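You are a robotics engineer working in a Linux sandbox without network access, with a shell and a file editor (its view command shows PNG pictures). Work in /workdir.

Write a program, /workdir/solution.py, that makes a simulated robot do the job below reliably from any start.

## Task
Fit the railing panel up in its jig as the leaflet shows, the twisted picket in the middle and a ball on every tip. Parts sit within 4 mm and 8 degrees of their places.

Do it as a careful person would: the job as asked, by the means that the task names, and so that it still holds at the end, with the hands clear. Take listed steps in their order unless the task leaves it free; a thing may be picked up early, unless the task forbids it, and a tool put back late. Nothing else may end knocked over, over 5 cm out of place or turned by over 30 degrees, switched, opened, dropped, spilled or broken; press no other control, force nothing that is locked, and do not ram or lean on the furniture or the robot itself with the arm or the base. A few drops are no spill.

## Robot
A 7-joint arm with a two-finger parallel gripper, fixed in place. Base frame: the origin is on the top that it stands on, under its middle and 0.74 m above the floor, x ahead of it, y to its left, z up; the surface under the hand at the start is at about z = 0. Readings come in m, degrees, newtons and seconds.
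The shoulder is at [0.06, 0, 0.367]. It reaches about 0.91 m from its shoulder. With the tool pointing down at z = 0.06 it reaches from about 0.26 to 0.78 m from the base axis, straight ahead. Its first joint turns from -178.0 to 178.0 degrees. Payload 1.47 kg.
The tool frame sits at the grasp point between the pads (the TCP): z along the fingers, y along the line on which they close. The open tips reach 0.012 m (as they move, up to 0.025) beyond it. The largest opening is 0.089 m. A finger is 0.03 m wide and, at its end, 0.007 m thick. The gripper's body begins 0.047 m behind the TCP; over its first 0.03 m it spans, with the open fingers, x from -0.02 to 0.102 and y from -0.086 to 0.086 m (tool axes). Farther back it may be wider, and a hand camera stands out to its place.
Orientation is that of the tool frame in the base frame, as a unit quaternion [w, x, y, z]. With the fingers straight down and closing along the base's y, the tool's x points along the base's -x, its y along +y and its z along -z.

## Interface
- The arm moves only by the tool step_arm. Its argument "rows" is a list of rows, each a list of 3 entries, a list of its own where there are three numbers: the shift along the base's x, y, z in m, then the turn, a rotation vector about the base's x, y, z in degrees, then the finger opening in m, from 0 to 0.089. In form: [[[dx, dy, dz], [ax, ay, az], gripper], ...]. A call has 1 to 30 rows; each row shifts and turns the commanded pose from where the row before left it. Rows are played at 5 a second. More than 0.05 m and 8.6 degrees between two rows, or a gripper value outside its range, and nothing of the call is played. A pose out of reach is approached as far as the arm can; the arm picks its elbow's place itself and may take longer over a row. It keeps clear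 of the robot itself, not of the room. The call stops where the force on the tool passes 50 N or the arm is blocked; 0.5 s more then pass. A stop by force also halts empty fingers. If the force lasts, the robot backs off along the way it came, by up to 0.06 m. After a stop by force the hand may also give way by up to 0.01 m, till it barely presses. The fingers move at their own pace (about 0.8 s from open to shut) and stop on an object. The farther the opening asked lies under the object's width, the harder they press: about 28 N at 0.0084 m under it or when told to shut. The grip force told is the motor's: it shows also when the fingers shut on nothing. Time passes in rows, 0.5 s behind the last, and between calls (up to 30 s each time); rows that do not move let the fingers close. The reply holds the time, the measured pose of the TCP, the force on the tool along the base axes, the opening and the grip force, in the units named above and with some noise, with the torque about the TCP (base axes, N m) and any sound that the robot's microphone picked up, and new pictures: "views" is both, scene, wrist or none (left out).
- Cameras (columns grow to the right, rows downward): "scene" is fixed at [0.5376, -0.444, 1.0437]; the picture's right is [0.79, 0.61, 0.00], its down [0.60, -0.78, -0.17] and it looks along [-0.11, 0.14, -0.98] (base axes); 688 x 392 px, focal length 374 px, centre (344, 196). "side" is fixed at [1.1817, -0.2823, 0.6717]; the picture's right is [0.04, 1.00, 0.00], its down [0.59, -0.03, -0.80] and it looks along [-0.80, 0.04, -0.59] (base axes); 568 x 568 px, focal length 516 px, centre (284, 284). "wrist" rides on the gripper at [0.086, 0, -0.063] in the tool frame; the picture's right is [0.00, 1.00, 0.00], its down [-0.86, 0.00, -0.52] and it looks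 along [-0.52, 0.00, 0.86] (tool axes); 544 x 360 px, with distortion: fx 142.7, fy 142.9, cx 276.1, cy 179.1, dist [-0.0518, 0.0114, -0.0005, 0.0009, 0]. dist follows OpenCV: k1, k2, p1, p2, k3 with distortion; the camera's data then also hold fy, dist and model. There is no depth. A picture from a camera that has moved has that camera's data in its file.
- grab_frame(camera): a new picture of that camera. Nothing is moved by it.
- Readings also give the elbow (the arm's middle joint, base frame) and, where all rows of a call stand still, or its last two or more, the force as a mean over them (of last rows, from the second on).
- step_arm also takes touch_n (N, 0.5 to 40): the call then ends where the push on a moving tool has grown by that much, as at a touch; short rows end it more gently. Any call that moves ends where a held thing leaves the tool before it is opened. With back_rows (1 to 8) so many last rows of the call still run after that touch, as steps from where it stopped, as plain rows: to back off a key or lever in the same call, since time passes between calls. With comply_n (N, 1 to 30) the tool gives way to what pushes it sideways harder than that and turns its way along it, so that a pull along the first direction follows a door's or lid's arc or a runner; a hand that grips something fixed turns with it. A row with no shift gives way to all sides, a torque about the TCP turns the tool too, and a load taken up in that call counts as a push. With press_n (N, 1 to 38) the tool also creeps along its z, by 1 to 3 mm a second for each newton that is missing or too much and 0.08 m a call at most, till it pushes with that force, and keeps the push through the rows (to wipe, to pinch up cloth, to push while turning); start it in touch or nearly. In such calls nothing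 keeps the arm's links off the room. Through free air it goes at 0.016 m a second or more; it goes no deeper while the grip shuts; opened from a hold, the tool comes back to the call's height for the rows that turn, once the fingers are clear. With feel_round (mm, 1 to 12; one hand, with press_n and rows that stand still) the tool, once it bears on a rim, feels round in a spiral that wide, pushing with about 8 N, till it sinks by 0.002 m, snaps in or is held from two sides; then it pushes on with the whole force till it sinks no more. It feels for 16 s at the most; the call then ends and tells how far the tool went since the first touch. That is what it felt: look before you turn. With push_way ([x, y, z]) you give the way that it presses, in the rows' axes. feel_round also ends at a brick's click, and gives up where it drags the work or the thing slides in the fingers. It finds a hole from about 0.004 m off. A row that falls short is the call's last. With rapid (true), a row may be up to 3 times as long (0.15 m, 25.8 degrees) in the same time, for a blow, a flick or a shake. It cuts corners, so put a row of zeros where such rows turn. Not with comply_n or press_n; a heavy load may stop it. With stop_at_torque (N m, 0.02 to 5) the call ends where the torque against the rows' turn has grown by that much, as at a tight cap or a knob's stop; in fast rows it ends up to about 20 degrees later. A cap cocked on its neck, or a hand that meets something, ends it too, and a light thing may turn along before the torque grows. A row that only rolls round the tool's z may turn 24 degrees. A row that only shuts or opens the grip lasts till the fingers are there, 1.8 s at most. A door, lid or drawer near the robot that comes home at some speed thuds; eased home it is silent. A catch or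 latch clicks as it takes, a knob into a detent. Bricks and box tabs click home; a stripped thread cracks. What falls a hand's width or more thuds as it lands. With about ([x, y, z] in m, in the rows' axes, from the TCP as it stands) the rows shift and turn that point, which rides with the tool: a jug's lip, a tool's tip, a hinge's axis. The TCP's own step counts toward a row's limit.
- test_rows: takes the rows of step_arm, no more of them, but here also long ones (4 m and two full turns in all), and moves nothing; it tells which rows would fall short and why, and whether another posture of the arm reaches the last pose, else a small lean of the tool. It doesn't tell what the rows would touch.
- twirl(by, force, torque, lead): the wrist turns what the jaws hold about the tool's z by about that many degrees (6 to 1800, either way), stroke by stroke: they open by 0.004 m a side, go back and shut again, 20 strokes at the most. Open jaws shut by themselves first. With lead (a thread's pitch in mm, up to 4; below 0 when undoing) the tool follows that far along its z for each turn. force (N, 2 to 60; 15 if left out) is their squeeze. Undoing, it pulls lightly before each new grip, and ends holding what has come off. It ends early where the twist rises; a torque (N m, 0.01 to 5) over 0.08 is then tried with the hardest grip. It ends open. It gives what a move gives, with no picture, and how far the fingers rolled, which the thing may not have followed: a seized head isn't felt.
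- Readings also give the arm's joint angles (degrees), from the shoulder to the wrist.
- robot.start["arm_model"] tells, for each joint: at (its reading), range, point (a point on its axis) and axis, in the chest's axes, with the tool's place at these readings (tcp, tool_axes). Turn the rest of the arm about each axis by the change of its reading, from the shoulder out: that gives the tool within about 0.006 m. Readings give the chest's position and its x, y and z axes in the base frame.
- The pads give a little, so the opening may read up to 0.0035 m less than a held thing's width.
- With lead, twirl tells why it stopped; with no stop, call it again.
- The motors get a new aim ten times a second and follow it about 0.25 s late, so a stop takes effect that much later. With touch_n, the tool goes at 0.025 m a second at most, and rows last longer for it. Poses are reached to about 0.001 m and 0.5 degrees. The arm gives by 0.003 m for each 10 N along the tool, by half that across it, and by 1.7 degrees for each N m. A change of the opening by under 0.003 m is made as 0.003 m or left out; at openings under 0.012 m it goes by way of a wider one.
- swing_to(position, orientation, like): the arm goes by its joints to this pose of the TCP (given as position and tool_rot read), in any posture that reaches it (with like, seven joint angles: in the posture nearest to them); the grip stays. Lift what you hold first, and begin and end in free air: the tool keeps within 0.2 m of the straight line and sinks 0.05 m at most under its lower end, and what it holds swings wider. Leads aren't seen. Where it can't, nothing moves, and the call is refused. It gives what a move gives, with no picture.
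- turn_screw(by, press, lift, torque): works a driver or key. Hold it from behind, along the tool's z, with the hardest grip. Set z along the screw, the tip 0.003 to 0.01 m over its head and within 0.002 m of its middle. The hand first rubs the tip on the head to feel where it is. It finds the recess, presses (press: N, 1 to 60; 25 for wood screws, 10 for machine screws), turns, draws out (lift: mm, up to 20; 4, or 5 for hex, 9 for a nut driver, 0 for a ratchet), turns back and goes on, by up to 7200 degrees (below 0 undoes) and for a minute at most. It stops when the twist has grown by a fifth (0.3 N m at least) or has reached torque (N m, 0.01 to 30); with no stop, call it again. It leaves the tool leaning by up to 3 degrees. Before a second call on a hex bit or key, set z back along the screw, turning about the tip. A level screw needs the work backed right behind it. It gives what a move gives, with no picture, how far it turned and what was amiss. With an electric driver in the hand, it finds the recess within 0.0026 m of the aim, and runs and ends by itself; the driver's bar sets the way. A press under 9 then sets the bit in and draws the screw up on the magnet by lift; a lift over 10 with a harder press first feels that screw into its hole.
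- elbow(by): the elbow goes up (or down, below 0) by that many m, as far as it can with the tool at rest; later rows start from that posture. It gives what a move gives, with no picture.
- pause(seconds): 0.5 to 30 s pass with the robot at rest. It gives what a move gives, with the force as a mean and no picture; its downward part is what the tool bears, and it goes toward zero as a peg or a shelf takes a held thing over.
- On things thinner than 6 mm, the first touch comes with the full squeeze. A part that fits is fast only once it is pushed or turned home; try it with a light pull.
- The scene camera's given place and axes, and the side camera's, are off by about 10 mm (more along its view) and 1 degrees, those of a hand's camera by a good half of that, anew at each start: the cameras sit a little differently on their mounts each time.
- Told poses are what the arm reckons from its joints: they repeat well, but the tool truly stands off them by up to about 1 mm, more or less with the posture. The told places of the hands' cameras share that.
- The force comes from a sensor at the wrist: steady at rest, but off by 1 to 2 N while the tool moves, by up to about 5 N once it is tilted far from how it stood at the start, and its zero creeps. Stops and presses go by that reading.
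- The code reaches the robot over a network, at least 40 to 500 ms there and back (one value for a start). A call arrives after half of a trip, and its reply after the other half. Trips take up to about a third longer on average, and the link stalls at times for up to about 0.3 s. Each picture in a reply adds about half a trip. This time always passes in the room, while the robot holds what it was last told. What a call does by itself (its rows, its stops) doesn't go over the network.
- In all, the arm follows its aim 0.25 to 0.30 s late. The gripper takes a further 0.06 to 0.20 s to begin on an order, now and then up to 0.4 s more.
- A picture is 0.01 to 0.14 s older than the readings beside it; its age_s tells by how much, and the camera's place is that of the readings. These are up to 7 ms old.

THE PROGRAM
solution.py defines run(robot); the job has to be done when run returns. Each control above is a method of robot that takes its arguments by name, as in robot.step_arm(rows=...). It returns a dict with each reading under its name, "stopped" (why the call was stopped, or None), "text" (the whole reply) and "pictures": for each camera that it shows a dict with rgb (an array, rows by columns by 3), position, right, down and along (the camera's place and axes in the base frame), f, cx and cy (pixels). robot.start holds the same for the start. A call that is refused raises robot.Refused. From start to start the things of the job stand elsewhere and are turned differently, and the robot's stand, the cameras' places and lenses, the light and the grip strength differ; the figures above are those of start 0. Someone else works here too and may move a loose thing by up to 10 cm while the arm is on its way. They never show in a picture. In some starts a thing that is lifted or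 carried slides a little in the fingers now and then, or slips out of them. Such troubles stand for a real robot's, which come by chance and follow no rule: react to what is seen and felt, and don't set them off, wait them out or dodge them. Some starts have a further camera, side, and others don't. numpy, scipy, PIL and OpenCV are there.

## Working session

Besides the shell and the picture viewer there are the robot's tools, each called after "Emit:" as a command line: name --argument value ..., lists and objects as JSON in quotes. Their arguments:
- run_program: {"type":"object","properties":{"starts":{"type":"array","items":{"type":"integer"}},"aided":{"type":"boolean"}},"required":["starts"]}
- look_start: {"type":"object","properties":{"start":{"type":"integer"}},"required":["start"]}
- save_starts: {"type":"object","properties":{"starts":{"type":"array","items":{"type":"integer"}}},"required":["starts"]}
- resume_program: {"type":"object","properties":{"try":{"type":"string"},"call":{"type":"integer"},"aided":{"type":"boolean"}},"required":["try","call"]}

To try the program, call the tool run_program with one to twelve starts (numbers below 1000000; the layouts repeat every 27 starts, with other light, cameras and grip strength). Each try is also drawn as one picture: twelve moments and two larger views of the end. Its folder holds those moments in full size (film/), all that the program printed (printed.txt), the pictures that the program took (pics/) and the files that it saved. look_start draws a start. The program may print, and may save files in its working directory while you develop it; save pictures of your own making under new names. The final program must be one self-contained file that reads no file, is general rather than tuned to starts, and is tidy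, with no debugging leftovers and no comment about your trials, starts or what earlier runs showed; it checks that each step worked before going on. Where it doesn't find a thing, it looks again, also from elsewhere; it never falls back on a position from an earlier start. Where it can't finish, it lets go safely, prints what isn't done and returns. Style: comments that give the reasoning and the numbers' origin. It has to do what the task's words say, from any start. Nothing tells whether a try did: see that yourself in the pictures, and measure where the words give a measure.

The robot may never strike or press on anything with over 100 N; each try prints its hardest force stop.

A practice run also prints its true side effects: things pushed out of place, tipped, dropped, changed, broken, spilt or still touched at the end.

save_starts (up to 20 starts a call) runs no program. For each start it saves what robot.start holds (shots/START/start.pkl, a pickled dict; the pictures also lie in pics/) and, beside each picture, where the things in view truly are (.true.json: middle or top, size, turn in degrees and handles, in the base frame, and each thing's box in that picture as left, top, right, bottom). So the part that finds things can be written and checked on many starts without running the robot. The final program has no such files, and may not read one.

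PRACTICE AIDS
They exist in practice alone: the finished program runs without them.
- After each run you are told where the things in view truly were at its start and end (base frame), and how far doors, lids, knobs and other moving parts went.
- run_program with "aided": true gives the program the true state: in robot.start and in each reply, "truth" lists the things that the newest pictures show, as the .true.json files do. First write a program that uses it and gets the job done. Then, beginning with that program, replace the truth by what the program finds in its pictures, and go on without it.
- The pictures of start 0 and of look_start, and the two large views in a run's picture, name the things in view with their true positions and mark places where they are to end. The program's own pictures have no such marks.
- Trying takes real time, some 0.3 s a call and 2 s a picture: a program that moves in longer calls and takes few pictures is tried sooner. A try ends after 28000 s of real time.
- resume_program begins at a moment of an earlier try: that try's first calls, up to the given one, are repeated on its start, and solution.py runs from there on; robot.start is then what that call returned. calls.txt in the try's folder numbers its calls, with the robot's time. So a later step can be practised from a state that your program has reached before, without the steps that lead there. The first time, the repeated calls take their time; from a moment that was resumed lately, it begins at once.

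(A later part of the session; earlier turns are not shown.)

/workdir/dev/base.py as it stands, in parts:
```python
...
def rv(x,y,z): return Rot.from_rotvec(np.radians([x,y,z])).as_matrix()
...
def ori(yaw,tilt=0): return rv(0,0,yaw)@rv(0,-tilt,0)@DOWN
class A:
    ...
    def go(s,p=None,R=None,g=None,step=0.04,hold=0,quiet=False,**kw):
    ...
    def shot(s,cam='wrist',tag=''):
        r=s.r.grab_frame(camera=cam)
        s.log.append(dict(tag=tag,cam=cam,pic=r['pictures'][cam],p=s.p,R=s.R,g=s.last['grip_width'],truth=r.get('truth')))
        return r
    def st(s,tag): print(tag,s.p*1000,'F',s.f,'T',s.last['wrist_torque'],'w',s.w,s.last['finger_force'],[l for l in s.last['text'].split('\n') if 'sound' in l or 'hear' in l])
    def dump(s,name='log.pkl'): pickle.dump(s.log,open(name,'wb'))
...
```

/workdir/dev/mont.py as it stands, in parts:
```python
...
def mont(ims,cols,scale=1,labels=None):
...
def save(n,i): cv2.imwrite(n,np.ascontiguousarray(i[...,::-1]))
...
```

```bash
cd /workdir; cat dev/eng.py; cat dev/ba2.py; cat dev/mont.py; cat runs/011_start0/calls.txt | tail -40; ls runs/011_start0 runs/011_start0/pics
```

```text
import numpy as np, cv2, pickle, sys
sys.path.insert(0,'/workdir/dev')
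from scipy.spatial.transform import Rotation as Rot
from scipy.optimize import least_squares
from scipy.ndimage import gaussian_filter1d
from mont import *
np.set_printoptions(suppress=True,linewidth=170,precision=3)
M=np.array([[0,-.85568,-.5175],[1,0,0],[0,-.5175,.85568]])
MP=np.array([0.086,0,-0.063])
def rv(w): return Rot.from_rotvec(w).as_matrix()
class V:
    def __init__(s,l,off):
        p=l['pic']; s.pic=p; s.rgb=p['rgb']; s.img=cv2.GaussianBlur(p['rgb'].astype(np.float32),(0,0),0.6)
        Rc=Rot.from_matrix(np.array([p['right'],p['down'],p['along']]).T).as_matrix(); s.R=Rc@M.T
        s.p=p['position']-s.R@MP-off; s.g=l['g']; s.tag=l['tag']
    def cam(s,h,d=np.zeros(6)):
        R=rv(d[3:])@s.R
        return s.p+d[:3]+R@(MP+h[:3]), R@M@rv(h[3:6])
    def proj(s,P,h,d=np.zeros(6)):
        c,R=s.cam(h,d); q=(P-c)@R; z=np.maximum(q[:,2],1e-3); x=q[:,0]/z; y=q[:,1]/z
        k1,k2,p1,p2,k3=s.pic['dist']; 
        e=h[6:] if len(h)>6 else np.zeros(5)
        r2=x*x+y*y; k=1+(k1+e[3])*r2+(k2+e[4])*r2*r2
        x,y=x*k+2*p1*x*y+p2*(r2+2*x*x), y*k+p1*(r2+2*y*y)+2*p2*x*y
        return np.c_[(s.pic['f']+e[0])*x+s.pic['cx']+e[1],(s.pic['fy']+e[0])*y+s.pic['cy']+e[2]]
def load(f):
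    L=[l for l in pickle.load(open(f,'rb')) if l['cam']=='wrist']
    off=np.median([V(l,0).p-l['p'] for l in L],0)
    return [V(l,off) for l in L]
# prim: (kind,R,c,half)
def samples(pr,cam,step):
    kind,R,c,h=pr; e=(cam-c)@R; U=[];T=[];S=[]
    if kind in('box','hole'):
        for a in range(3):
            b,d=(a+1)%3,(a+2)%3
            for sb in(-1,1):
                for sd in(-1,1):
                    if kind=='hole' and not((b==2 and sb==1) or (d==2 and sd==1)): continue
                    fb,fd=sb*e[b]>h[b],sd*e[d]>h[d]
                    if kind=='box' and not(fb or fd): continue
                    n=max(1,int(2*h[a]/step)); m=max(0.2,1-0.002/h[a])
                    u=np.zeros((n,3)); u[:,a]=((np.arange(n)+.5)/n*2-1)*m; u[:,b]=sb; u[:,d]=sd
                    U.append(u); T.append(np.tile(np.eye(3)[a],(n,1))); S.append(np.full(n,2 if kind=='hole' else int(fb!=fd)))
    elif kind=='ball':
        d=np.linalg.norm(e); n=e/d; a=np.cross(n,[0.1,0.2,1]); a/=np.linalg.norm(a); b=np.cross(n,a); k=h[0]/d
        t=np.linspace(0,2*np.pi,48,endpoint=False)[:,None]
        U.append(n*k+np.sqrt(1-k*k)*(a*np.cos(t)+b*np.sin(t))); T.append(b*np.cos(t)-a*np.sin(t)); S.append(np.ones(48))
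    elif kind=='cyl':
        d=np.hypot(*e[:2]); a0=np.arctan2(e[1],e[0]); da=np.arccos(min(1,h[0]/d))
        t=np.linspace(0,2*np.pi,40,endpoint=False); front=np.cos(t-a0)*d>h[0]
        for s in(-1,1):
            cap=s*e[2]>h[2]; m=front|cap
            U.append(np.c_[np.cos(t),np.sin(t),s+0*t][m]); T.append(np.c_[-np.sin(t),np.cos(t),0*t][m]); S.append((front!=cap)[m])
            if d>h[0]:
                n=max(1,int(2*h[2]/step)); z=((np.arange(n)+.5)/n*2-1)*.8
                U.append(np.c_[np.cos(a0+s*da)+0*z,np.sin(a0+s*da)+0*z,z]); T.append(np.tile([0,0,1.],(n,1))); S.append(np.ones(n))
    return np.vstack(U),np.vstack(T),np.concatenate(S)
def pts(pr,U): return pr[2]+(U*pr[3])@pr[1].T
def hidden(P,cam,prs,grow=-1e-4):
    out=np.zeros(len(P),bool)
    for kind,R,c,h in prs:
        if kind=='hole': continue
        h=np.maximum(np.array(h)+grow,1e-5); o=(cam-c)@R/h; d=(P-cam)@R/h; lo=np.zeros(len(P)); hi=np.ones(len(P))
        rd={'box':0,'cyl':2,'ball':3}[kind]
        if rd:
            A=(d[:,:rd]**2).sum(1); B=d[:,:rd]@o[:rd]; D=B*B-A*(o[:rd]@o[:rd]-1); s=np.sqrt(np.maximum(D,0))
            lo=np.maximum(lo,(-B-s)/A); hi=np.minimum(hi,(-B+s)/A)
        for a in range(rd,3):
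            dd=d[:,a]+1e-12; t1=(-1-o[a])/dd; t2=(1-o[a])/dd
            lo=np.maximum(lo,np.minimum(t1,t2)); hi=np.minimum(hi,np.maximum(t1,t2))
        out|=lo<hi
    return out
def hand(v):
    I=np.eye(3); g=v.g/2
    return [('box',v.R,v.p+v.R@np.array(c),np.array(h)) for c,h in [((0,s*(g+0.006),-0.005),(0.02,0.012,0.034)) for s in(-1,1)]]
def measure(img,uv,n,r):
    o=np.arange(-r-2,r+2.01,0.25); t=np.c_[-n[:,1],n[:,0]]; pr=0
    for k in(-1,0,1):
        q=(uv[:,None]+o[None,:,None]*n[:,None]+k*t[:,None]).astype(np.float32)
        pr=pr+cv2.remap(img,q[...,0],q[...,1],cv2.INTER_CUBIC)/3
    g=np.linalg.norm(gaussian_filter1d(pr,2,axis=1,order=1),axis=2)*4
    pk=np.zeros_like(g,bool); pk[:,1:-1]=(g[:,1:-1]>=g[:,:-2])&(g[:,1:-1]>g[:,2:]); pk&=np.abs(o)<=r
    sc=g*pk*np.exp(-0.5*(o/r)**2*2); i=np.clip(sc.argmax(1),1,len(o)-2); j=np.arange(len(i))
    a,b,c=g[j,i-1],g[j,i],g[j,i+1]
    return o[i]+0.25*np.clip(0.5*(a-c)/np.minimum(a-2*b+c,-1e-9),-1,1), b*(sc[j,i]>0)
def collect(v,prs,h,d,r,step=0.004,only=None,lim=1.15,occ=(),hnd=True):
    cam,Rc=v.cam(h,d); out=[]
    for k,pr in enumerate(prs):
        if only is not None and k not in only: continue
        U,T,S=samples(pr,cam,step); P=pts(pr,U); q=(P-cam)@Rc
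        uv=v.proj(P,h,d); ok=(q[:,2]>0.02)&(np.abs(q[:,0])<lim*q[:,2])&(uv[:,1]>8)&(uv[:,1]<(275 if hnd else 300))&(np.abs(q[:,1])<1.3*q[:,2])
        ok&=~hidden(P,cam,prs)&~hidden(P,cam,list(occ)+(hand(v) if hnd else []),0)
        if ok.sum()==0: continue
        U,T,S,P,uv=U[ok],T[ok],S[ok],P[ok],uv[ok]
        t=v.proj(P+1e-4*T@pr[1].T,h,d)-uv; t/=np.linalg.norm(t,axis=1)[:,None]; n=np.c_[-t[:,1],t[:,0]]
        n*=np.sign(((uv-v.proj(pr[2][None],h,d))*n).sum(1)+1e-9)[:,None]
        o,g=measure(v.img,uv,n,r); ok=g>2.0
        out.append((k,U[ok],(uv+o[:,None]*n)[ok],n[ok],np.minimum(g[ok]/12,1),S[ok]))
    return out
def overlay(v,prs,h,d,obs,sc=4,box=None):
    im=cv2.resize(v.rgb,None,fx=sc,fy=sc,interpolation=cv2.INTER_CUBIC); allp=[]
    for k,U,m,n,w,S in obs:
        if not len(U): continue
        uv=v.proj(pts(prs[k],U),h,d); allp.append(uv)
        for a,b in zip(uv,m):
            cv2.circle(im,tuple(((a+.5)*sc-.5).round().astype(int)),1,(0,255,0),-1)
            cv2.circle(im,tuple(((b+.5)*sc-.5).round().astype(int)),0,(255,0,0),-1)
    if box: im=im[box[1]*sc:box[3]*sc,box[0]*sc:box[2]*sc]
    return im
from eng import *
import sys
intr=float(sys.argv[1])
Vs=load('/workdir/runs/006_start0/log.pkl'); Vs=Vs[:16]+Vs[22:23]
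P0=dict(jx=429.8,jy=-264.3,jz=0,jyaw=0,L=360,W=80,T=6,lx=98,ll=32,li=17,lt=6,lh=16,ex=152,el=24,tx=418.6,ty=-363.2,tyaw=-3.7,tl=300,tw=30,th=20,pitch=65,p2=130,hole=12,hole2=12,bias=0)
names=list(P0)
def model(x):
    p=dict(zip(names,x)); m=1e-3; J=rv([0,0,np.radians(p['jyaw'])]); jc=np.array([p['jx'],p['jy'],p['jz']])*m
    def B(R,o,c,h,k='box'): return (k,R,o+R@np.array(c)*m,np.array(h)*m)
    pr=[B(J,jc,[0,0,p['T']/2],[p['L']/2,p['W']/2,p['T']/2])]
    for a in(-1,1):
        for b in(-1,1): pr.append(B(J,jc,[a*p['lx'],b*(p['li']+p['lt']/2),p['T']+p['lh']/2],[p['ll']/2,p['lt']/2,p['lh']/2]))
        pr.append(B(J,jc,[a*(p['ex']+p['lt']/2),0,p['T']+p['lh']/2],[p['lt']/2,p['el']/2,p['lh']/2]))
    R=rv([0,0,np.radians(p['tyaw'])]); o=np.array([p['tx'],p['ty'],p['jz']])*m
    pr.append(B(R,o,[0,0,p['th']/2],[p['tl']/2,p['tw']/2,p['th']/2]))
    for i in range(-2,3):
        s=p['hole2' if abs(i)==2 else 'hole']
        pr.append(B(R,o,[np.sign(i)*p['p2' if abs(i)==2 else 'pitch'],0,p['th']-1],[s/2,s/2,1],'hole'))
    return pr
x=np.array([P0[n] for n in names],float); h=np.zeros(11); D=np.zeros((len(Vs),6)); nx=len(x)
hs=np.r_[[1e-3]*3,[np.pi/180]*3,1,1,1,.01,.01]; ds=np.r_[[1e-3]*3,[np.pi/180]*3]
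h[:6]=np.array([5.8,.7,-2.4,.34,.08,.17])*hs[:6]
def filt(v,pr,ob,d):
    out=[]
    for k,U,m,n,w,S in ob:
        ok=np.ones(len(U),bool)
        if k in(0,7):
            # drop edges whose partner (top/bottom) lies within 4 px, and all bottom edges
            a=v.proj(pts(pr[k],U),h,d); b=v.proj(pts(pr[k],U*[1,1,-1]),h,d); dist=np.abs(((a-b)*n).sum(1))
            ok=(U[:,2]>-0.99)&((S==1)|(dist>4))
        out.append((k,U[ok],m[ok],n[ok],w[ok],S[ok]))
    return out
for it,r in enumerate([3,2,2,1.5,1.5]):
    pr=model(x); obs=[filt(v,pr,collect(v,pr,h,d,r,step=0.003,lim=1.0),d) for v,d in zip(Vs,D)]
    x0=x.copy(); fr=True
    def res(z):
        xx=z[:nx]; hh=z[nx:nx+11]*hs; DD=z[nx+11:].reshape(-1,6)*ds if fr else D; pr=model(xx); out=[]
        for v,d,ob in zip(Vs,DD,obs):
            P=np.vstack([pts(pr[o[0]],o[1]) for o in ob]); m,n,w,S=[np.concatenate([o[i] for o in ob]) for i in(2,3,4,5)]
            out.append((((v.proj(P,hh,d)-m)*n).sum(1)+xx[-1]*((S==1)*1.-(S==2)))*w)
        res.n=[np.median(np.abs(o)) for o in out]
        o=np.concatenate(out); o=np.sign(o)*np.sqrt(2*0.2*(np.sqrt(o*o+0.04)-0.2))
        return np.concatenate([o,(xx-x0)*0.05,z[nx:nx+6]*0.03,z[nx+6:nx+11]*intr]+[(z[nx+11:].reshape(-1,6)*[1,1,1,10,10,10]).ravel()*2])
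    z=np.r_[x,h/hs,(D/ds).ravel()]
    s=least_squares(res,z,max_nfev=8); z=s.x; x=z[:nx]; h=z[nx:nx+11]*hs
    D=z[nx+11:].reshape(-1,6)*ds
    res(z)
print(r,np.round(np.mean(res.n),3),h/hs)
print({n:round(float(a),2) for n,a in zip(names,x)}); print((D/ds).std(0),(D/ds).mean(0))
pickle.dump((x,h,D),open('/workdir/dev/ba2.pkl','wb'))
pr=model(x); 
import sys,pickle,cv2,numpy as np
def mont(ims,cols,scale=1,labels=None):
    out=[]
    for k,i in enumerate(ims):
        i=cv2.resize(np.ascontiguousarray(i),None,fx=scale,fy=scale,interpolation=cv2.INTER_CUBIC)
        if labels: cv2.putText(i,str(labels[k]),(5,20),0,0.6,(255,255,0),2)
        out.append(i)
    h=max(i.shape[0] for i in out); w=max(i.shape[1] for i in out)
    out=[np.pad(i,((0,h-i.shape[0]),(0,w-i.shape[1]),(0,0))) for i in out]
    while len(out)%cols: out.append(np.zeros_like(out[0]))
    return np.vstack([np.hstack(out[i:i+cols]) for i in range(0,len(out),cols)])
def save(n,i): cv2.imwrite(n,np.ascontiguousarray(i[...,::-1]))
if __name__=='__main__':
    L=pickle.load(open(sys.argv[1],'rb')); idx=eval(sys.argv[2])
    save(sys.argv[5] if len(sys.argv)>5 else 'v/a.png',mont([L[i]['pic']['rgb'] for i in idx],int(sys.argv[3]),float(sys.argv[4]),[f"{i} {L[i]['tag']}" for i in idx]))
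101 168.4 s grab_frame
102 169.8 s step_arm
103 171.9 s step_arm
104 172.8 s step_arm
105 174.2 s step_arm
106 176.2 s step_arm
107 177.1 s step_arm
108 178.5 s step_arm
109 180.5 s step_arm
110 181.4 s step_arm
111 182.8 s step_arm
112 184.7 s step_arm
113 185.7 s step_arm
114 187.1 s step_arm
115 189.0 s step_arm
116 190.2 s step_arm
117 191.5 s step_arm
118 193.5 s step_arm
119 194.5 s step_arm
120 195.8 s step_arm
121 197.8 s step_arm
122 198.7 s step_arm
123 200.9 s step_arm
124 202.8 s step_arm
125 203.8 s step_arm
126 205.1 s step_arm
127 207.1 s step_arm
128 208.1 s step_arm
129 209.4 s step_arm
130 211.2 s step_arm
131 212.2 s step_arm
132 213.5 s step_arm
133 215.1 s step_arm
134 216.1 s step_arm
135 217.5 s step_arm
136 219.4 s step_arm
137 220.3 s step_arm
138 221.9 s step_arm
139 223.8 s step_arm
140 224.8 s step_arm
runs/011_start0:
calls.txt
film
film.png
pics
printed.txt
solution.py

runs/011_start0/pics:
097_wrist.json
097_wrist.png
107_wrist.json
107_wrist.png
109_wrist.json
109_wrist.png
112_wrist.json
112_wrist.png
121_wrist.json
121_wrist.png
126_wrist.json
126_wrist.png
```

View /workdir/start0/pics/000_scene.png

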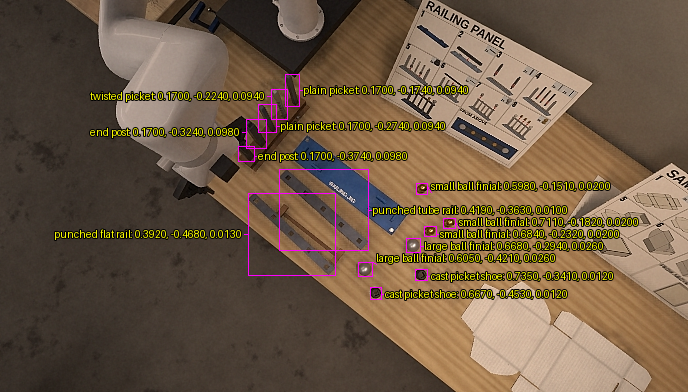

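```bash
cd /workdir; python3 - <<'E'
import sys; sys.path.insert(0,'dev')
from mont import *
ims=[cv2.imread(f'runs/011_start0/pics/{n}_wrist.png')[...,::-1] for n in ('109','112','121','126')]
save('v/a.png',mont(ims,2,1.6))
E
cat runs/011_start0/printed.txt | head -40; cat shots/0/pics/000_scene.true.json | head -c 3500
```

```text
above [-75.4, -43.4, 32.7, 163.7, 6.7, 67.5, 124.1] [0.0451, 0.1711, 0.6101]
at [-79.1, -29.5, 40.0, 169.4, 6.0, 48.7, 130.3] [0.0721, 0.1139, 0.642]
grip [ 169.7 -174.2  164.8] F [ 0.4 -0.2 -0.2] T [0.01, 0.06, -0.02] w 0.012 27.6 []
bar (0, 0) [ 364.3 -264.2  169.1] F [ 0.4 -0.4 -2.2] T [0.07, 0.0, -0.02] w 0.012 27.9 []
STOP stopped in row 5: the force on the tool passed its limit at 50 N (the readings are from after the stop); the commanded pose is now the measured one
at shoe [ 665.8 -451.2   27. ] F [ 0.5 -1.   0.9] T [0.1, 0.03, 0.03] w 0.05 0.5 []
grip [ 666.1 -451.7   29. ] F [-0.3 -0.2  2.7] T [0.1, 0.03, 0.02] w 0.0288 27.4 []
shoe (0, 0) [ 494.3 -263.2  213.6] F [ 0.1 -0.3  0.1] T [0.03, 0.01, 0.02] w 0.0288 28.2 []
shoe (1.5, 0) [ 495.9 -263.9  213.7] F [-0.1 -0.3  0. ] T [0.03, -0.03, 0.04] w 0.0288 27.9 []
shoe (0, 1.5) [ 493.5 -261.3  213.5] F [ 0.4 -0.6  0.2] T [0.04, 0.01, 0.04] w 0.0288 27.3 []
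shoe (-1.5, 0) [ 492.6 -263.4  213.4] F [ 0.1 -0.5  0.1] T [0.03, -0.03, 0.04] w 0.0288 27.6 []
shoe (0, -1.5) [ 493.3 -264.6  213.3] F [ 0.1 -0.4  0. ] T [0.04, -0.02, 0.04] w 0.0288 28.4 []
shoe (1.5, 1.5) [ 496.4 -262.2  213.7] F [ 0.1 -0.6 -0.1] T [0.05, -0.01, 0.06] w 0.0288 27.5 []
shoe (-1.5, 1.5) [ 492.5 -261.8  213.5] F [ 0.1 -0.6  0. ] T [0.05, -0.03, 0.04] w 0.0288 27.2 []
shoe (-1.5, -1.5) [ 491.9 -264.   213.4] F [ 0.4 -0.7  0.1] T [0.07, 0.03, 0.05] w 0.0288 28.0 []
shoe (1.5, -1.5) [ 495.4 -264.9  213.2] F [ 0.2 -0.4  0. ] T [0.04, 0.01, 0.04] w 0.0288 28.0 []
shoe (3, 0) [ 497.6 -263.6  216.6] F [ 0.  -0.4 -0.2] T [0.06, 0.0, 0.03] w 0.0288 28.0 []
shoe (0, 3) [ 493.  -260.   216.7] F [ 0.1 -0.5  0.1] T [0.05, -0.01, 0.04] w 0.0288 28.1 []
shoe (-3, 0) [ 491.2 -263.4  213.4] F [ 0.  -0.6  0.3] T [0.06, -0.03, 0.05] w 0.0288 27.6 []
shoe (0, -3) [ 494.4 -266.4  213.3] F [ 0.  -0.7  0. ] T [0.09, -0.02, 0.06] w 0.0288 27.2 []
{"time_s": 0.0, "things": [{"name": "punched tube rail", "centre": [0.419, -0.363, 0.01], "size": [0.3, 0.03, 0.02], "yaw": -4.0, "tilt": 0, "foot_top_z": [0.0, 0.02], "box": [279, 169, 368, 250]}, {"name": "punched flat rail", "centre": [0.392, -0.468, 0.013], "size": [0.3, 0.025, 0.008], "yaw": -5.0, "tilt": 3, "foot_top_z": [0.0, 0.026], "box": [248, 193, 335, 275]}, {"name": "end post", "centre": [0.17, -0.374, 0.098], "size": [0.02, 0.02, 0.18], "yaw": 0.0, "tilt": 0, "foot_top_z": [0.008, 0.188], "box": [238, 146, 254, 161]}, {"name": "end post", "centre": [0.17, -0.324, 0.098], "size": [0.02, 0.02, 0.18], "yaw": 0.0, "tilt": 0, "foot_top_z": [0.008, 0.188], "box": [246, 119, 266, 148]}, {"name": "plain picket", "centre": [0.17, -0.274, 0.094], "size": [0.012, 0.012, 0.18], "yaw": 0.0, "tilt": 0, "foot_top_z": [0.004, 0.184], "box":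 [258, 104, 276, 132]}, {"name": "twisted picket", "centre": [0.17, -0.224, 0.094], "size": [0.016, 0.016, 0.18], "yaw": 0.0, "tilt": 0, "foot_top_z": [0.004, 0.184], "box": [271, 89, 287, 119]}, {"name": "plain picket", "centre": [0.17, -0.174, 0.094], "size": [0.012, 0.012, 0.18], "yaw": 0.0, "tilt": 0, "foot_top_z": [0.004, 0.184], "box": [285, 74, 299, 106]}, {"name": "cast picket shoe", "centre": [0.667, -0.453, 0.012], "size": [0.029, 0.029, 0.023], "yaw": -28.0, "tilt": 0, "foot_top_z": [0.0, 0.023], "box": [370, 287, 381, 299]}, {"name": "cast picket shoe", "centre": [0.735, -0.341, 0.012], "size": [0.029, 0.029, 0.023], "yaw": -26.0, "tilt": 0, "foot_top_z": [0.0, 0.023], "box": [415, 269, 427, 280]}, {"name": "large ball finial", "centre": [0.668, -0.294, 0.026], "size": [0.036, 0.036, 0.052], "yaw": 10.0, "tilt": 0, "foot_top_z": [0.0, 0.052], "box": [406, 238, 420, 252]}, {"name": "small ball finial", "centre": [0.598, -0.151, 0.02], "size": [0.024, 0.024, 0.041], "yaw": 35.0, "tilt": 0, "foot_top_z": [0.0, 0.041], "box": [416, 183, 427, 194]}, {"name": "small ball finial", "centre": [0.684, -0.232, 0.02], "size": [0.024, 0.024, 0.041], "yaw": 11.0, "tilt": 0, "foot_top_z": [0.0, 0.041], "box": [424, 226, 436, 236]}, {"name": "small ball finial", "centre": [0.711, -0.182, 0.02], "size": [0.024, 0.024, 0.041], "yaw": 14.0, "tilt": 0, "foot_top_z": [0.0, 0.041], "box": [443, 218, 455, 228]}, {"name": "large ball finial", "centre": [0.605, -0.421, 0.026], "size": [0.036, 0.036, 0.052], "yaw": 6.0, "tilt": 0, "foot_top_z": [0.0, 0.052], "box": [358, 262, 372, 276]}]}
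```

View /workdir/v/a.png

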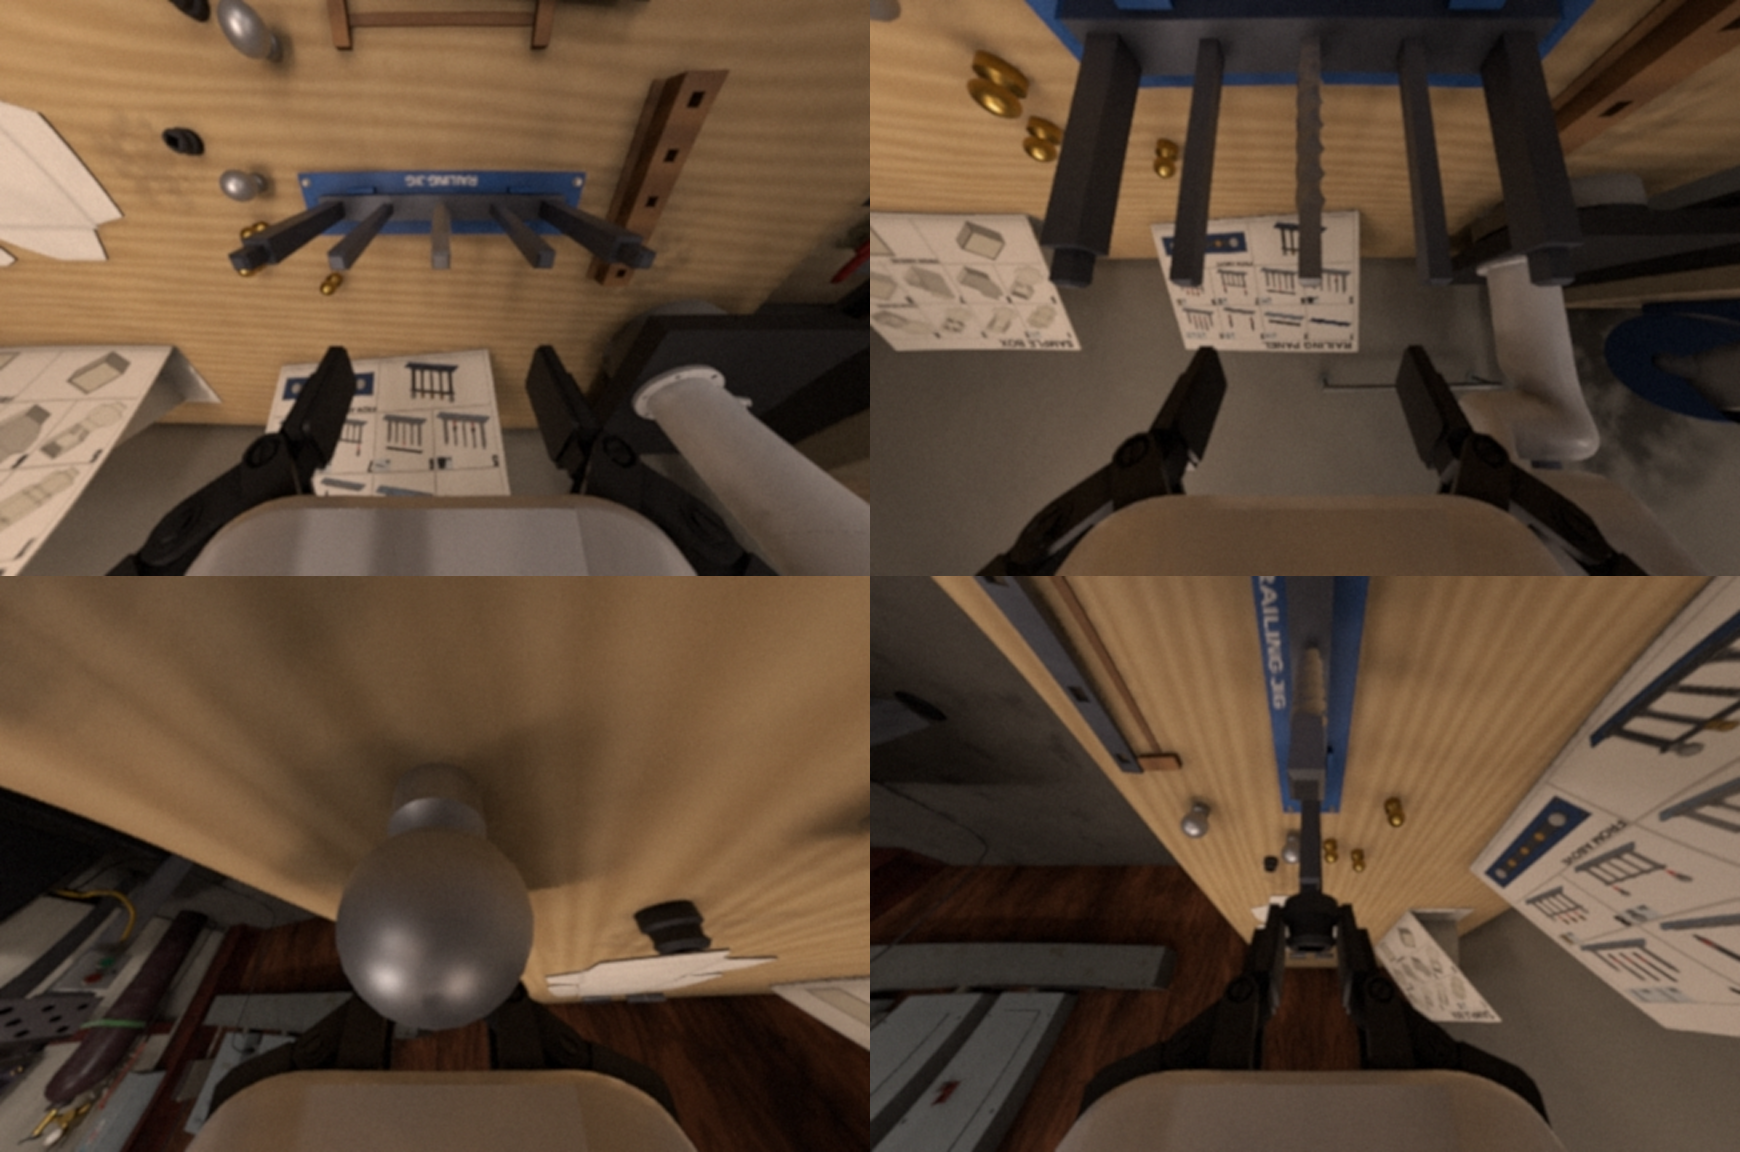

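```bash
cd /workdir; sed -n 85,120p runs/011_start0/calls.txt | tr '\n' ';'; cat >> dev/base.py <<'E'
    def settle(s,p,R=None,tol=0.00025,n=4):
        p=np.array(p,float); s.go(p,R,hold=2)
        for i in range(n):
            e=p-s.p
            if np.abs(e[:2]).max()<tol: break
            s.go(s.cp+[e[0],e[1],0],hold=2)
        return i
    def tr(s,name,cam='scene'):
        t=s.r.grab_frame(camera=cam).get('truth')
        t=t['things'] if isinstance(t,dict) else t
        print('  truth',[(x['centre'],x['yaw'],x['tilt']) for x in t or [] if name in x['name']])
E
cat dev/base.py > solution.py; cat >> solution.py <<'E'
def run(robot):
    a=A(robot); 
    J=lambda t: print(t,a.last['joint angles'],a.last['elbow'])
    a.go([0.5,-0.35,0.32],ori(90)); a.go(R=ori(180))
    for (sx,sy,yaw),x in [((0.6667,-0.4528,-28),0.495),((0.735,-0.3409,-26),0.365)]:
        Rg=ori(yaw+180,-15)
        a.go([0.62,-0.42,0.27],Rg); a.go([sx,sy,0.12],Rg,g=0.05,hold=2); a.shot(tag='above'); a.go([sx,sy,0.06],hold=2); a.shot(tag='above')
        ax=Rg[:,2]; q=np.array([sx,sy,0.008])-ax*0.02
        a.settle(q+[0,0,0.01]); a.go(a.cp-[0,0,0.01],step=0.004,touch_n=5,hold=2); a.st('at shoe'); J('j'); a.go(g=0.015,hold=3); a.st('grip'); a.shot(tag='shoe'); d=a.p-[sx,sy,0]; a.tr('shoe')
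        a.go([sx,sy,0.12]); a.go([0.62,-0.42,0.26]); Rp=ori(90,-15); d=rv(0,0,-90-yaw)@d; a.go([x,-0.264,0.26],Rp); 
        q=np.array([x,-0.264,0.188])+d
        a.settle(q+[0,0,0.004]); a.shot(tag='shoe over'); a.tr('shoe'); a.tr('picket'); print('q',q*1000)
        ok=False
        for o in [(0,0),(1,0),(0,1),(-1,0),(0,-1),(1,1),(-1,1),(-1,-1),(1,-1)]:
            a.settle(q+[o[0]/1000,o[1]/1000,0.003]); a.go(a.cp-[0,0,0.02],step=0.002,touch_n=2,quiet=True); a.st(f'peck {o}')
            if a.p[2]<q[2]-0.008: ok=True; break
            a.go(a.cp+[0,0,0.006])
        a.tr('shoe')
        if not ok: a.dump(); return
        a.go(a.cp-[0,0,0.06],step=0.004,touch_n=2); a.st('low')
        a.shot(tag='shoe on'); a.go(a.cp+[0,0,0.003]); a.go(g=0.05,hold=3); print(a.last['text']); a.go([*a.cp[:2],0.27],hold=2); a.tr('shoe'); a.shot(tag='after')
    a.shot('side')
    a.dump()
E
```

```text
85 142.2 s step_arm;86 142.5 s grab_frame;87 144.3 s step_arm;88 145.9 s step_arm;89 146.1 s grab_frame;90 147.4 s step_arm;91 150.8 s step_arm;92 153.6 s step_arm;93 156.2 s step_arm;94 157.8 s step_arm;95 160.0 s step_arm;96 160.2 s grab_frame;97 162.4 s step_arm;98 164.8 s step_arm;99 166.8 s step_arm;100 168.2 s step_arm;101 168.4 s grab_frame;102 169.8 s step_arm;103 171.9 s step_arm;104 172.8 s step_arm;105 174.2 s step_arm;106 176.2 s step_arm;107 177.1 s step_arm;108 178.5 s step_arm;109 180.5 s step_arm;110 181.4 s step_arm;111 182.8 s step_arm;112 184.7 s step_arm;113 185.7 s step_arm;114 187.1 s step_arm;115 189.0 s step_arm;116 190.2 s step_arm;117 191.5 s step_arm;118 193.5 s step_arm;119 194.5 s step_arm;120 195.8 s step_arm;
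```

Emit:
resume_program --try "011_start0" --call 114 --aided true

```text
start 0: the program ran to its end; ended at 285 s after 73 calls; force stops 0; side effects: none; picture: runs/012_start0/film.png
truly, at the start (base frame, m): punched tube rail middle [0.419, -0.363, 0.01], turned -4.0 degrees; punched flat rail middle [0.392, -0.468, 0.013], turned -5.0 degrees; end post middle [0.17, -0.374, 0.098], turned 0.0 degrees; end post middle [0.17, -0.324, 0.098], turned 0.0 degrees; plain picket middle [0.17, -0.274, 0.094], turned 0.0 degrees; twisted picket middle [0.17, -0.224, 0.094], turned 0.0 degrees; plain picket middle [0.17, -0.174, 0.094], turned 0.0 degrees; cast picket shoe middle [0.667, -0.453, 0.012], turned -28.0 degrees; cast picket shoe middle [0.735, -0.341, 0.012], turned -26.0 degrees; large ball finial middle [0.668, -0.294, 0.026], turned 10.0 degrees; small ball finial middle [0.598, -0.151, 0.02], turned 35.0 degrees; small ball finial middle [0.684, -0.232, 0.02], turned 11.0 degrees; small ball finial middle [0.711, -0.182, 0.02], turned 14.0 degrees; large ball finial middle [0.605, -0.421, 0.026], turned 6.0 degrees
truly, at the end (base frame, m): punched tube rail middle [0.43, -0.264, 0.018], turned 0.0 degrees; punched flat rail middle [0.392, -0.468, 0.013], turned -5.0 degrees; end post middle [0.56, -0.264, 0.098], turned 0.0 degrees; end post middle [0.3, -0.264, 0.098], turned 0.0 degrees; plain picket middle [0.495, -0.264, 0.098], turned 0.0 degrees; twisted picket middle [0.43, -0.264, 0.098], turned 0.0 degrees; plain picket middle [0.365, -0.264, 0.098], turned 0.0 degrees; cast picket shoe middle [0.495, -0.264, 0.04], turned 0.0 degrees; cast picket shoe middle [0.365, -0.264, 0.04], turned -90.0 degrees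; large ball finial middle [0.668, -0.294, 0.026], turned 10.0 degrees; small ball finial middle [0.598, -0.151, 0.02], turned 35.0 degrees; small ball finial middle [0.684, -0.232, 0.02], turned 11.0 degrees; small ball finial middle [0.711, -0.182, 0.02], turned 14.0 degrees; large ball finial middle [0.605, -0.421, 0.026], turned 6.0 degrees
 truth [([0.495, -0.264, 0.04], 0.0, 0), ([0.735, -0.341, 0.012], -26.0, 0)]
  truth [([0.495, -0.264, 0.098], 0.0, 0), ([0.43, -0.264, 0.098], 0.0, 0), ([0.365, -0.264, 0.098], 0.0, 0), ([0.495, -0.264, 0.04], 0.0, 0), ([0.735, -0.341, 0.012], -26.0, 0)]
q [ 494.7 -259.3  216.3]
peck (0, 0) [ 495.  -259.4  199.6] F [ 0.3 -0.4 -0.5] T [0.05, 0.05, -0.01] w 0.0147 0.0 []
  truth [([0.495, -0.264, 0.04], 0.0, 0), ([0.735, -0.341, 0.012], -26.0, 0)]
low [ 494.7 -259.5  139.6] F [ 0.  -0.4 -0.4] T [0.02, -0.01, 0.02] w 0.0147 0.0 []
time: 230.8
position: [0.4948, -0.2596, 0.1427]
tool_rot: [0.091, 0.702, -0.7, 0.093]
wrist_force: [0.1, -0.7, -0.6]
mean force: [0.13, -0.66, -0.69]
wrist_torque: [0.06, 0.01, 0.01]
grip_width: 0.05
finger_force: 0.1
joint angles: [-31.3, 20.7, 3.3, 125.8, -30.0, 29.5, 87.3]
elbow: [0.1918, -0.0768, 0.6231]
joints allow a turn about the tool's z of: [150.0, -280.0]
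chest position: [-0.0002, -0.0002, 0.3671]
chest axes: [[1.0, 0.0, 0.0], [0.0, 1.0, 0.0], [0.0, 0.0, 1.0]]
  truth [([0.495, -0.264, 0.04], 0.0, 0), ([0.735, -0.341, 0.012], -26.0, 0)]
at shoe [ 730.  -338.4   27.5] F [ 0.  -0.5 -0.3] T [0.05, -0.01, 0.04] w 0.05 0.1 []
j [-32.5, 74.7, 10.5, 53.7, -14.4, 37.6, 5.2] [0.3149, -0.1511, 0.3952]
grip [ 730.2 -338.8   27.9] F [ 0.  -1.2  0.7] T [0.05, -0.01, 0.03] w 0.0288 27.9 []
  truth [([0.495, -0.264, 0.04], 0.0, 0), ([0.734, -0.341, 0.012], -26.0, 0)]
  truth [([0.495, -0.264, 0.04], 0.0, 0), ([0.365, -0.264, 0.203], -90.0, 0)]
  truth [([0.495, -0.264, 0.098], 0.0, 0), ([0.43, -0.264, 0.098], 0.0, 0), ([0.365, -0.264, 0.098], 0.0, 0), ([0.495, -0.264, 0.04], 0.0, 0), ([0.365, -0.264, 0.203], -90.0, 0)]
q [ 364.8 -258.8  215.9]
peck (0, 0) [ 364.7 -259.2  199.6] F [ 0.  -0.5 -1.2] T [0.05, -0.01, 0.02] w 0.0288 27.8 []
  truth [([0.495, -0.264, 0.04], 0.0, 0), ([0.365, -0.264, 0.183], -90.0, 0)]
low [ 364.3 -258.7  139.7] F [ 0.2 -0.9 -1. ] T [0.11, 0.03, 0.01] w 0.0288 27.8 []
time: 282.4
position: [0.3641, -0.2587, 0.1426]
tool_rot: [0.094, 0.702, -0.7, 0.094]
wrist_force: [-0.1, -1.0, -0.8]
mean force: [-0.11, -1.02, -0.9]
wrist_torque: [0.12, -0.01, 0.02]
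grip_width: 0.05
finger_force: 0.0
joint angles: [-49.5, 5.1, 9.8, 149.3, -39.2, 20.0, 86.4]
elbow: [0.1168, -0.053, 0.6539]
joints allow a turn about the tool's z of: [90.0, -260.0]
chest position: [-0.0002, -0.0002, 0.3671]
chest axes: [[1.0, 0.0, 0.0], [0.0, 1.0, 0.0], [0.0, 0.0, 1.0]]
  truth [([0.495, -0.264, 0.04], 0.0, 0), ([0.365, -0.264, 0.04], -90.0, 0)]
```

```bash
cd /workdir; head -12 runs/012_start0/printed.txt | cut -c1-250; ls runs/012_start0; python3 dev/mont.py runs/012_start0/log.pkl "[6,7,8,9,10,11]" 3 1.2 v/a.png
```

```text
at shoe [ 662.4 -450.7   28.1] F [ 0.2 -0.6 -0.5] T [0.07, 0.0, 0.03] w 0.05 0.0 []
j [-44.0, 75.5, 12.7, 52.4, -13.6, 38.4, -5.1] [0.281, -0.197, 0.3911]
grip [ 662.4 -450.8   28.3] F [ 0.2 -0.8  0.1] T [0.06, 0.01, 0.03] w 0.0147 0.4 []
  truth [([0.495, -0.264, 0.04], 0.0, 0), ([0.735, -0.341, 0.012], -26.0, 0)]
  truth [([0.495, -0.264, 0.04], 0.0, 0), ([0.735, -0.341, 0.012], -26.0, 0)]
  truth [([0.495, -0.264, 0.098], 0.0, 0), ([0.43, -0.264, 0.098], 0.0, 0), ([0.365, -0.264, 0.098], 0.0, 0), ([0.495, -0.264, 0.04], 0.0, 0), ([0.735, -0.341, 0.012], -26.0, 0)]
q [ 494.7 -259.3  216.3]
peck (0, 0) [ 495.  -259.4  199.6] F [ 0.3 -0.4 -0.5] T [0.05, 0.05, -0.01] w 0.0147 0.0 []
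  truth [([0.495, -0.264, 0.04], 0.0, 0), ([0.735, -0.341, 0.012], -26.0, 0)]
low [ 494.7 -259.5  139.6] F [ 0.  -0.4 -0.4] T [0.02, -0.01, 0.02] w 0.0147 0.0 []
time: 230.8
position: [0.4948, -0.2596, 0.1427]
calls.txt
film
film.png
log.pkl
pics
printed.txt
solution.py
```

View /workdir/v/a.png

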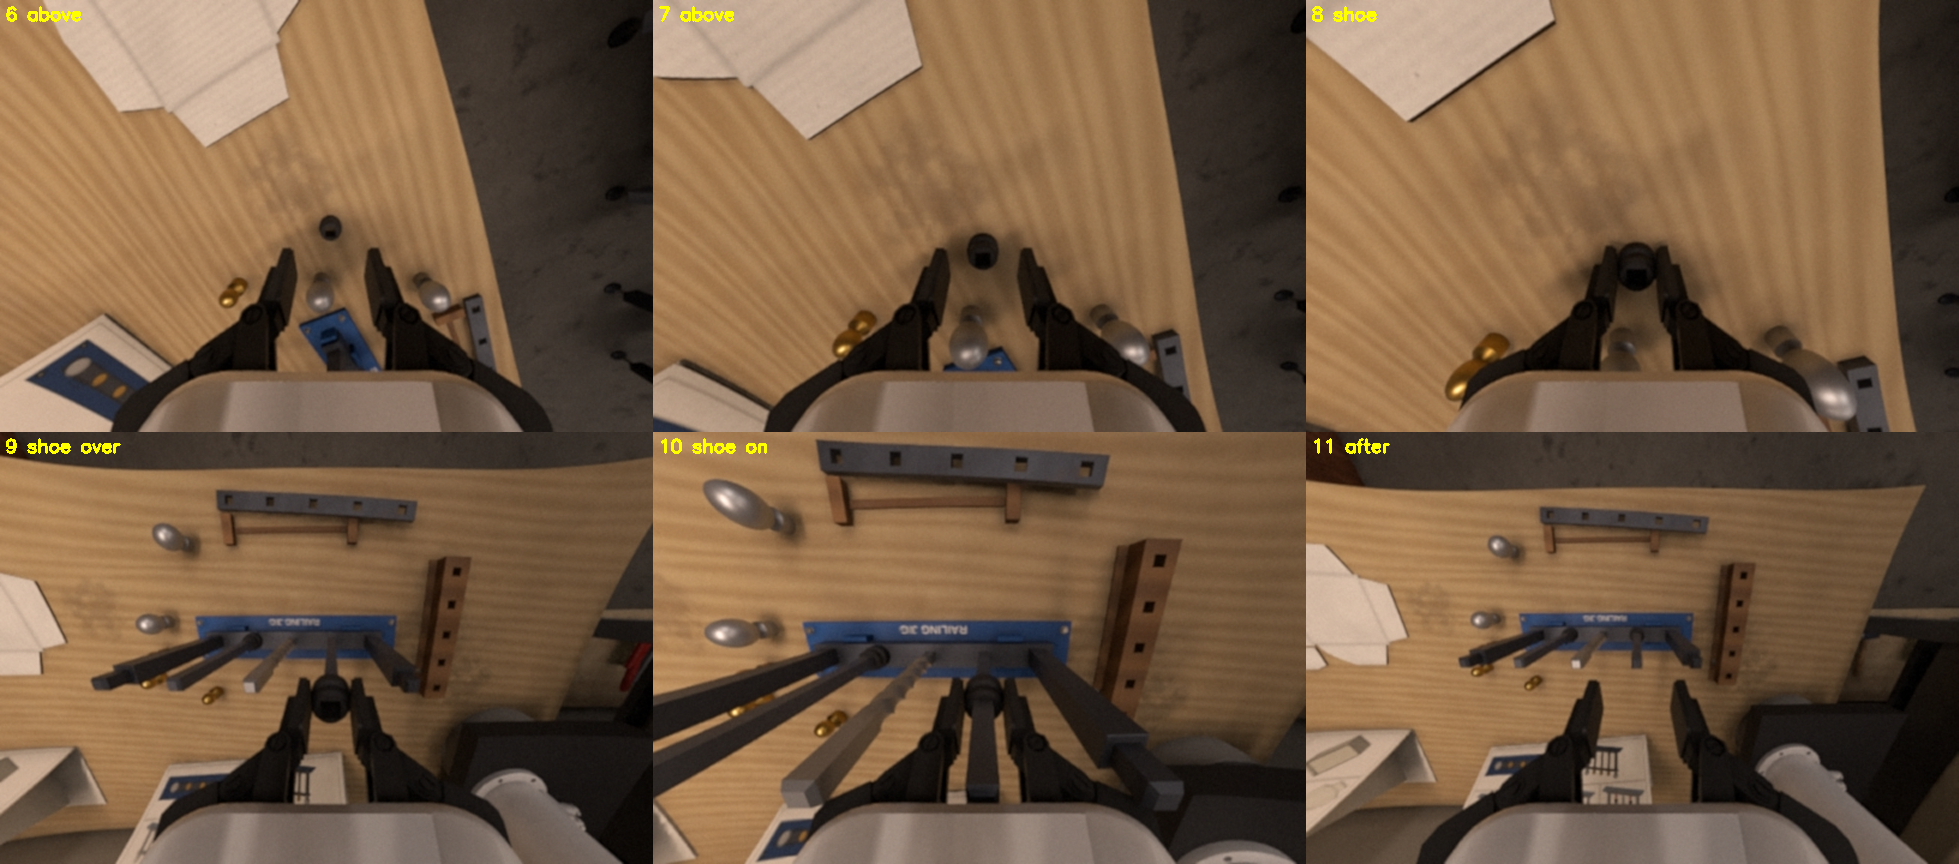

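```bash
cd /workdir; tail -4 runs/012_start0/calls.txt; cat dev/base.py > solution.py; cat >> solution.py <<'E'
def run(robot):
    a=A(robot); 
    J=lambda t: print(t,a.last['joint angles'],a.last['elbow'])
    a.go([0.43,-0.35,0.30],ori(180),g=0.05)
    Rg=ori(175,-3.4)
    a.go([0.392,-0.468,0.27],Rg); a.go([0.392,-0.468,0.14],hold=2); a.shot(tag='above'); a.go([0.392,-0.468,0.07],hold=2); a.shot(tag='above')
    q=np.array([0.392,-0.468,0.013])-Rg[:,2]*0.016
    a.settle(q+[0,0,0.01]); a.go(a.cp-[0,0,0.01],step=0.004,touch_n=5,hold=2); a.st('at rail'); a.go(g=0.012,hold=3); a.st('grip'); a.shot(tag='rail'); a.tr('flat')
    d=a.R.T@(np.array([0.392,-0.468,0.013])-a.p)
    a.go(a.cp+[0,0,0.05],step=0.01,hold=3); a.st('lift'); a.go([0.392,-0.468,0.26]); Rp=ori(180); a.go([0.43,-0.264,0.26],Rp,hold=2); a.tr('flat'); a.shot(tag='over')
    q=np.array([0.43,-0.264,0.192])-Rp@d; print('q',q*1000)
    ok=False
    for o in [(0,0),(1,0),(0,1),(-1,0),(0,-1),(1,1),(-1,1),(-1,-1),(1,-1)]:
        a.settle(q+[o[0]/1000,o[1]/1000,0.005]); a.tr('flat'); a.shot(tag='near'); a.go(a.cp-[0,0,0.03],step=0.002,touch_n=2,quiet=True); a.st(f'peck {o}'); a.tr('flat')
        if a.p[2]<q[2]-0.012: ok=True; break
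        a.go(a.cp+[0,0,0.008])
    if not ok: a.dump(); return
    a.shot(tag='on'); a.go(g=0.05,hold=3); a.go([*a.cp[:2],0.27],hold=2); a.tr('flat'); a.shot(tag='after')
    a.shot('side')
    a.dump()
E
```

```text
184 284.3 s step_arm
185 284.6 s grab_frame
186 284.8 s grab_frame
187 285.1 s grab_frame
```

Emit:
resume_program --try "012_start0" --call 184 --aided true

```text
start 0: the program ran to its end; ended at 325 s after 32 calls; force stops 0; side effects: none; picture: runs/013_start0/film.png
truly, at the start (base frame, m): punched tube rail middle [0.419, -0.363, 0.01], turned -4.0 degrees; punched flat rail middle [0.392, -0.468, 0.013], turned -5.0 degrees; end post middle [0.17, -0.374, 0.098], turned 0.0 degrees; end post middle [0.17, -0.324, 0.098], turned 0.0 degrees; plain picket middle [0.17, -0.274, 0.094], turned 0.0 degrees; twisted picket middle [0.17, -0.224, 0.094], turned 0.0 degrees; plain picket middle [0.17, -0.174, 0.094], turned 0.0 degrees; cast picket shoe middle [0.667, -0.453, 0.012], turned -28.0 degrees; cast picket shoe middle [0.735, -0.341, 0.012], turned -26.0 degrees; large ball finial middle [0.668, -0.294, 0.026], turned 10.0 degrees; small ball finial middle [0.598, -0.151, 0.02], turned 35.0 degrees; small ball finial middle [0.684, -0.232, 0.02], turned 11.0 degrees; small ball finial middle [0.711, -0.182, 0.02], turned 14.0 degrees; large ball finial middle [0.605, -0.421, 0.026], turned 6.0 degrees
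truly, at the end (base frame, m): punched tube rail middle [0.43, -0.264, 0.018], turned 0.0 degrees; punched flat rail middle [0.415, -0.484, 0.004], turned -7.0 degrees; end post middle [0.56, -0.264, 0.098], turned 0.0 degrees; end post middle [0.3, -0.264, 0.098], turned 0.0 degrees; plain picket middle [0.495, -0.264, 0.098], turned 0.0 degrees; twisted picket middle [0.43, -0.267, 0.098], turned 0.0 degrees; plain picket middle [0.365, -0.264, 0.098], turned 0.0 degrees; cast picket shoe middle [0.495, -0.264, 0.04], turned 0.0 degrees; cast picket shoe middle [0.365, -0.264, 0.04], turned -90.0 degrees; large ball finial middle [0.668, -0.294, 0.026], turned 10.0 degrees; small ball finial middle [0.598, -0.151, 0.02], turned 35.0 degrees; small ball finial middle [0.684, -0.232, 0.02], turned 11.0 degrees; small ball finial middle [0.711, -0.182, 0.02], turned 14.0 degrees; large ball finial middle [0.605, -0.421, 0.026], turned 6.0 degrees; leaflet middle [0.54, 0.12, 0.133], turned 7.0 degrees
at rail [ 390.9 -469.4   31.2] F [-1.  -0.1  2.5] T [0.02, 0.07, -0.01] w 0.05 0.6 []
grip [ 390.9 -471.9   33.8] F [-1.  -3.3  4.2] T [-0.02, 0.1, 0.03] w 0.0124 1.2 []
  truth [([0.415, -0.485, 0.004], -7.0, 0)]
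lift [ 390.8 -468.4   79.2] F [ 0.2 -0.9 -0.6] T [0.11, 0.02, 0.02] w 0.012 0.1 []
  truth [([0.415, -0.484, 0.004], -7.0, 0)]
q [ 430.4 -268.2  212.8]
  truth [([0.415, -0.484, 0.004], -7.0, 0)]
peck (0, 0) [ 431.3 -267.5  191.5] F [-0.1 -0.8 -1.1] T [0.13, -0.01, 0.02] w 0.012 0.3 []
  truth [([0.415, -0.484, 0.004], -7.0, 0)]
  truth [([0.415, -0.484, 0.004], -7.0, 0)]
```

```bash
cd /workdir; python3 dev/mont.py runs/013_start0/log.pkl "[0,1,2,3]" 2 1.5 v/a.png
```

```text
(no output)
```

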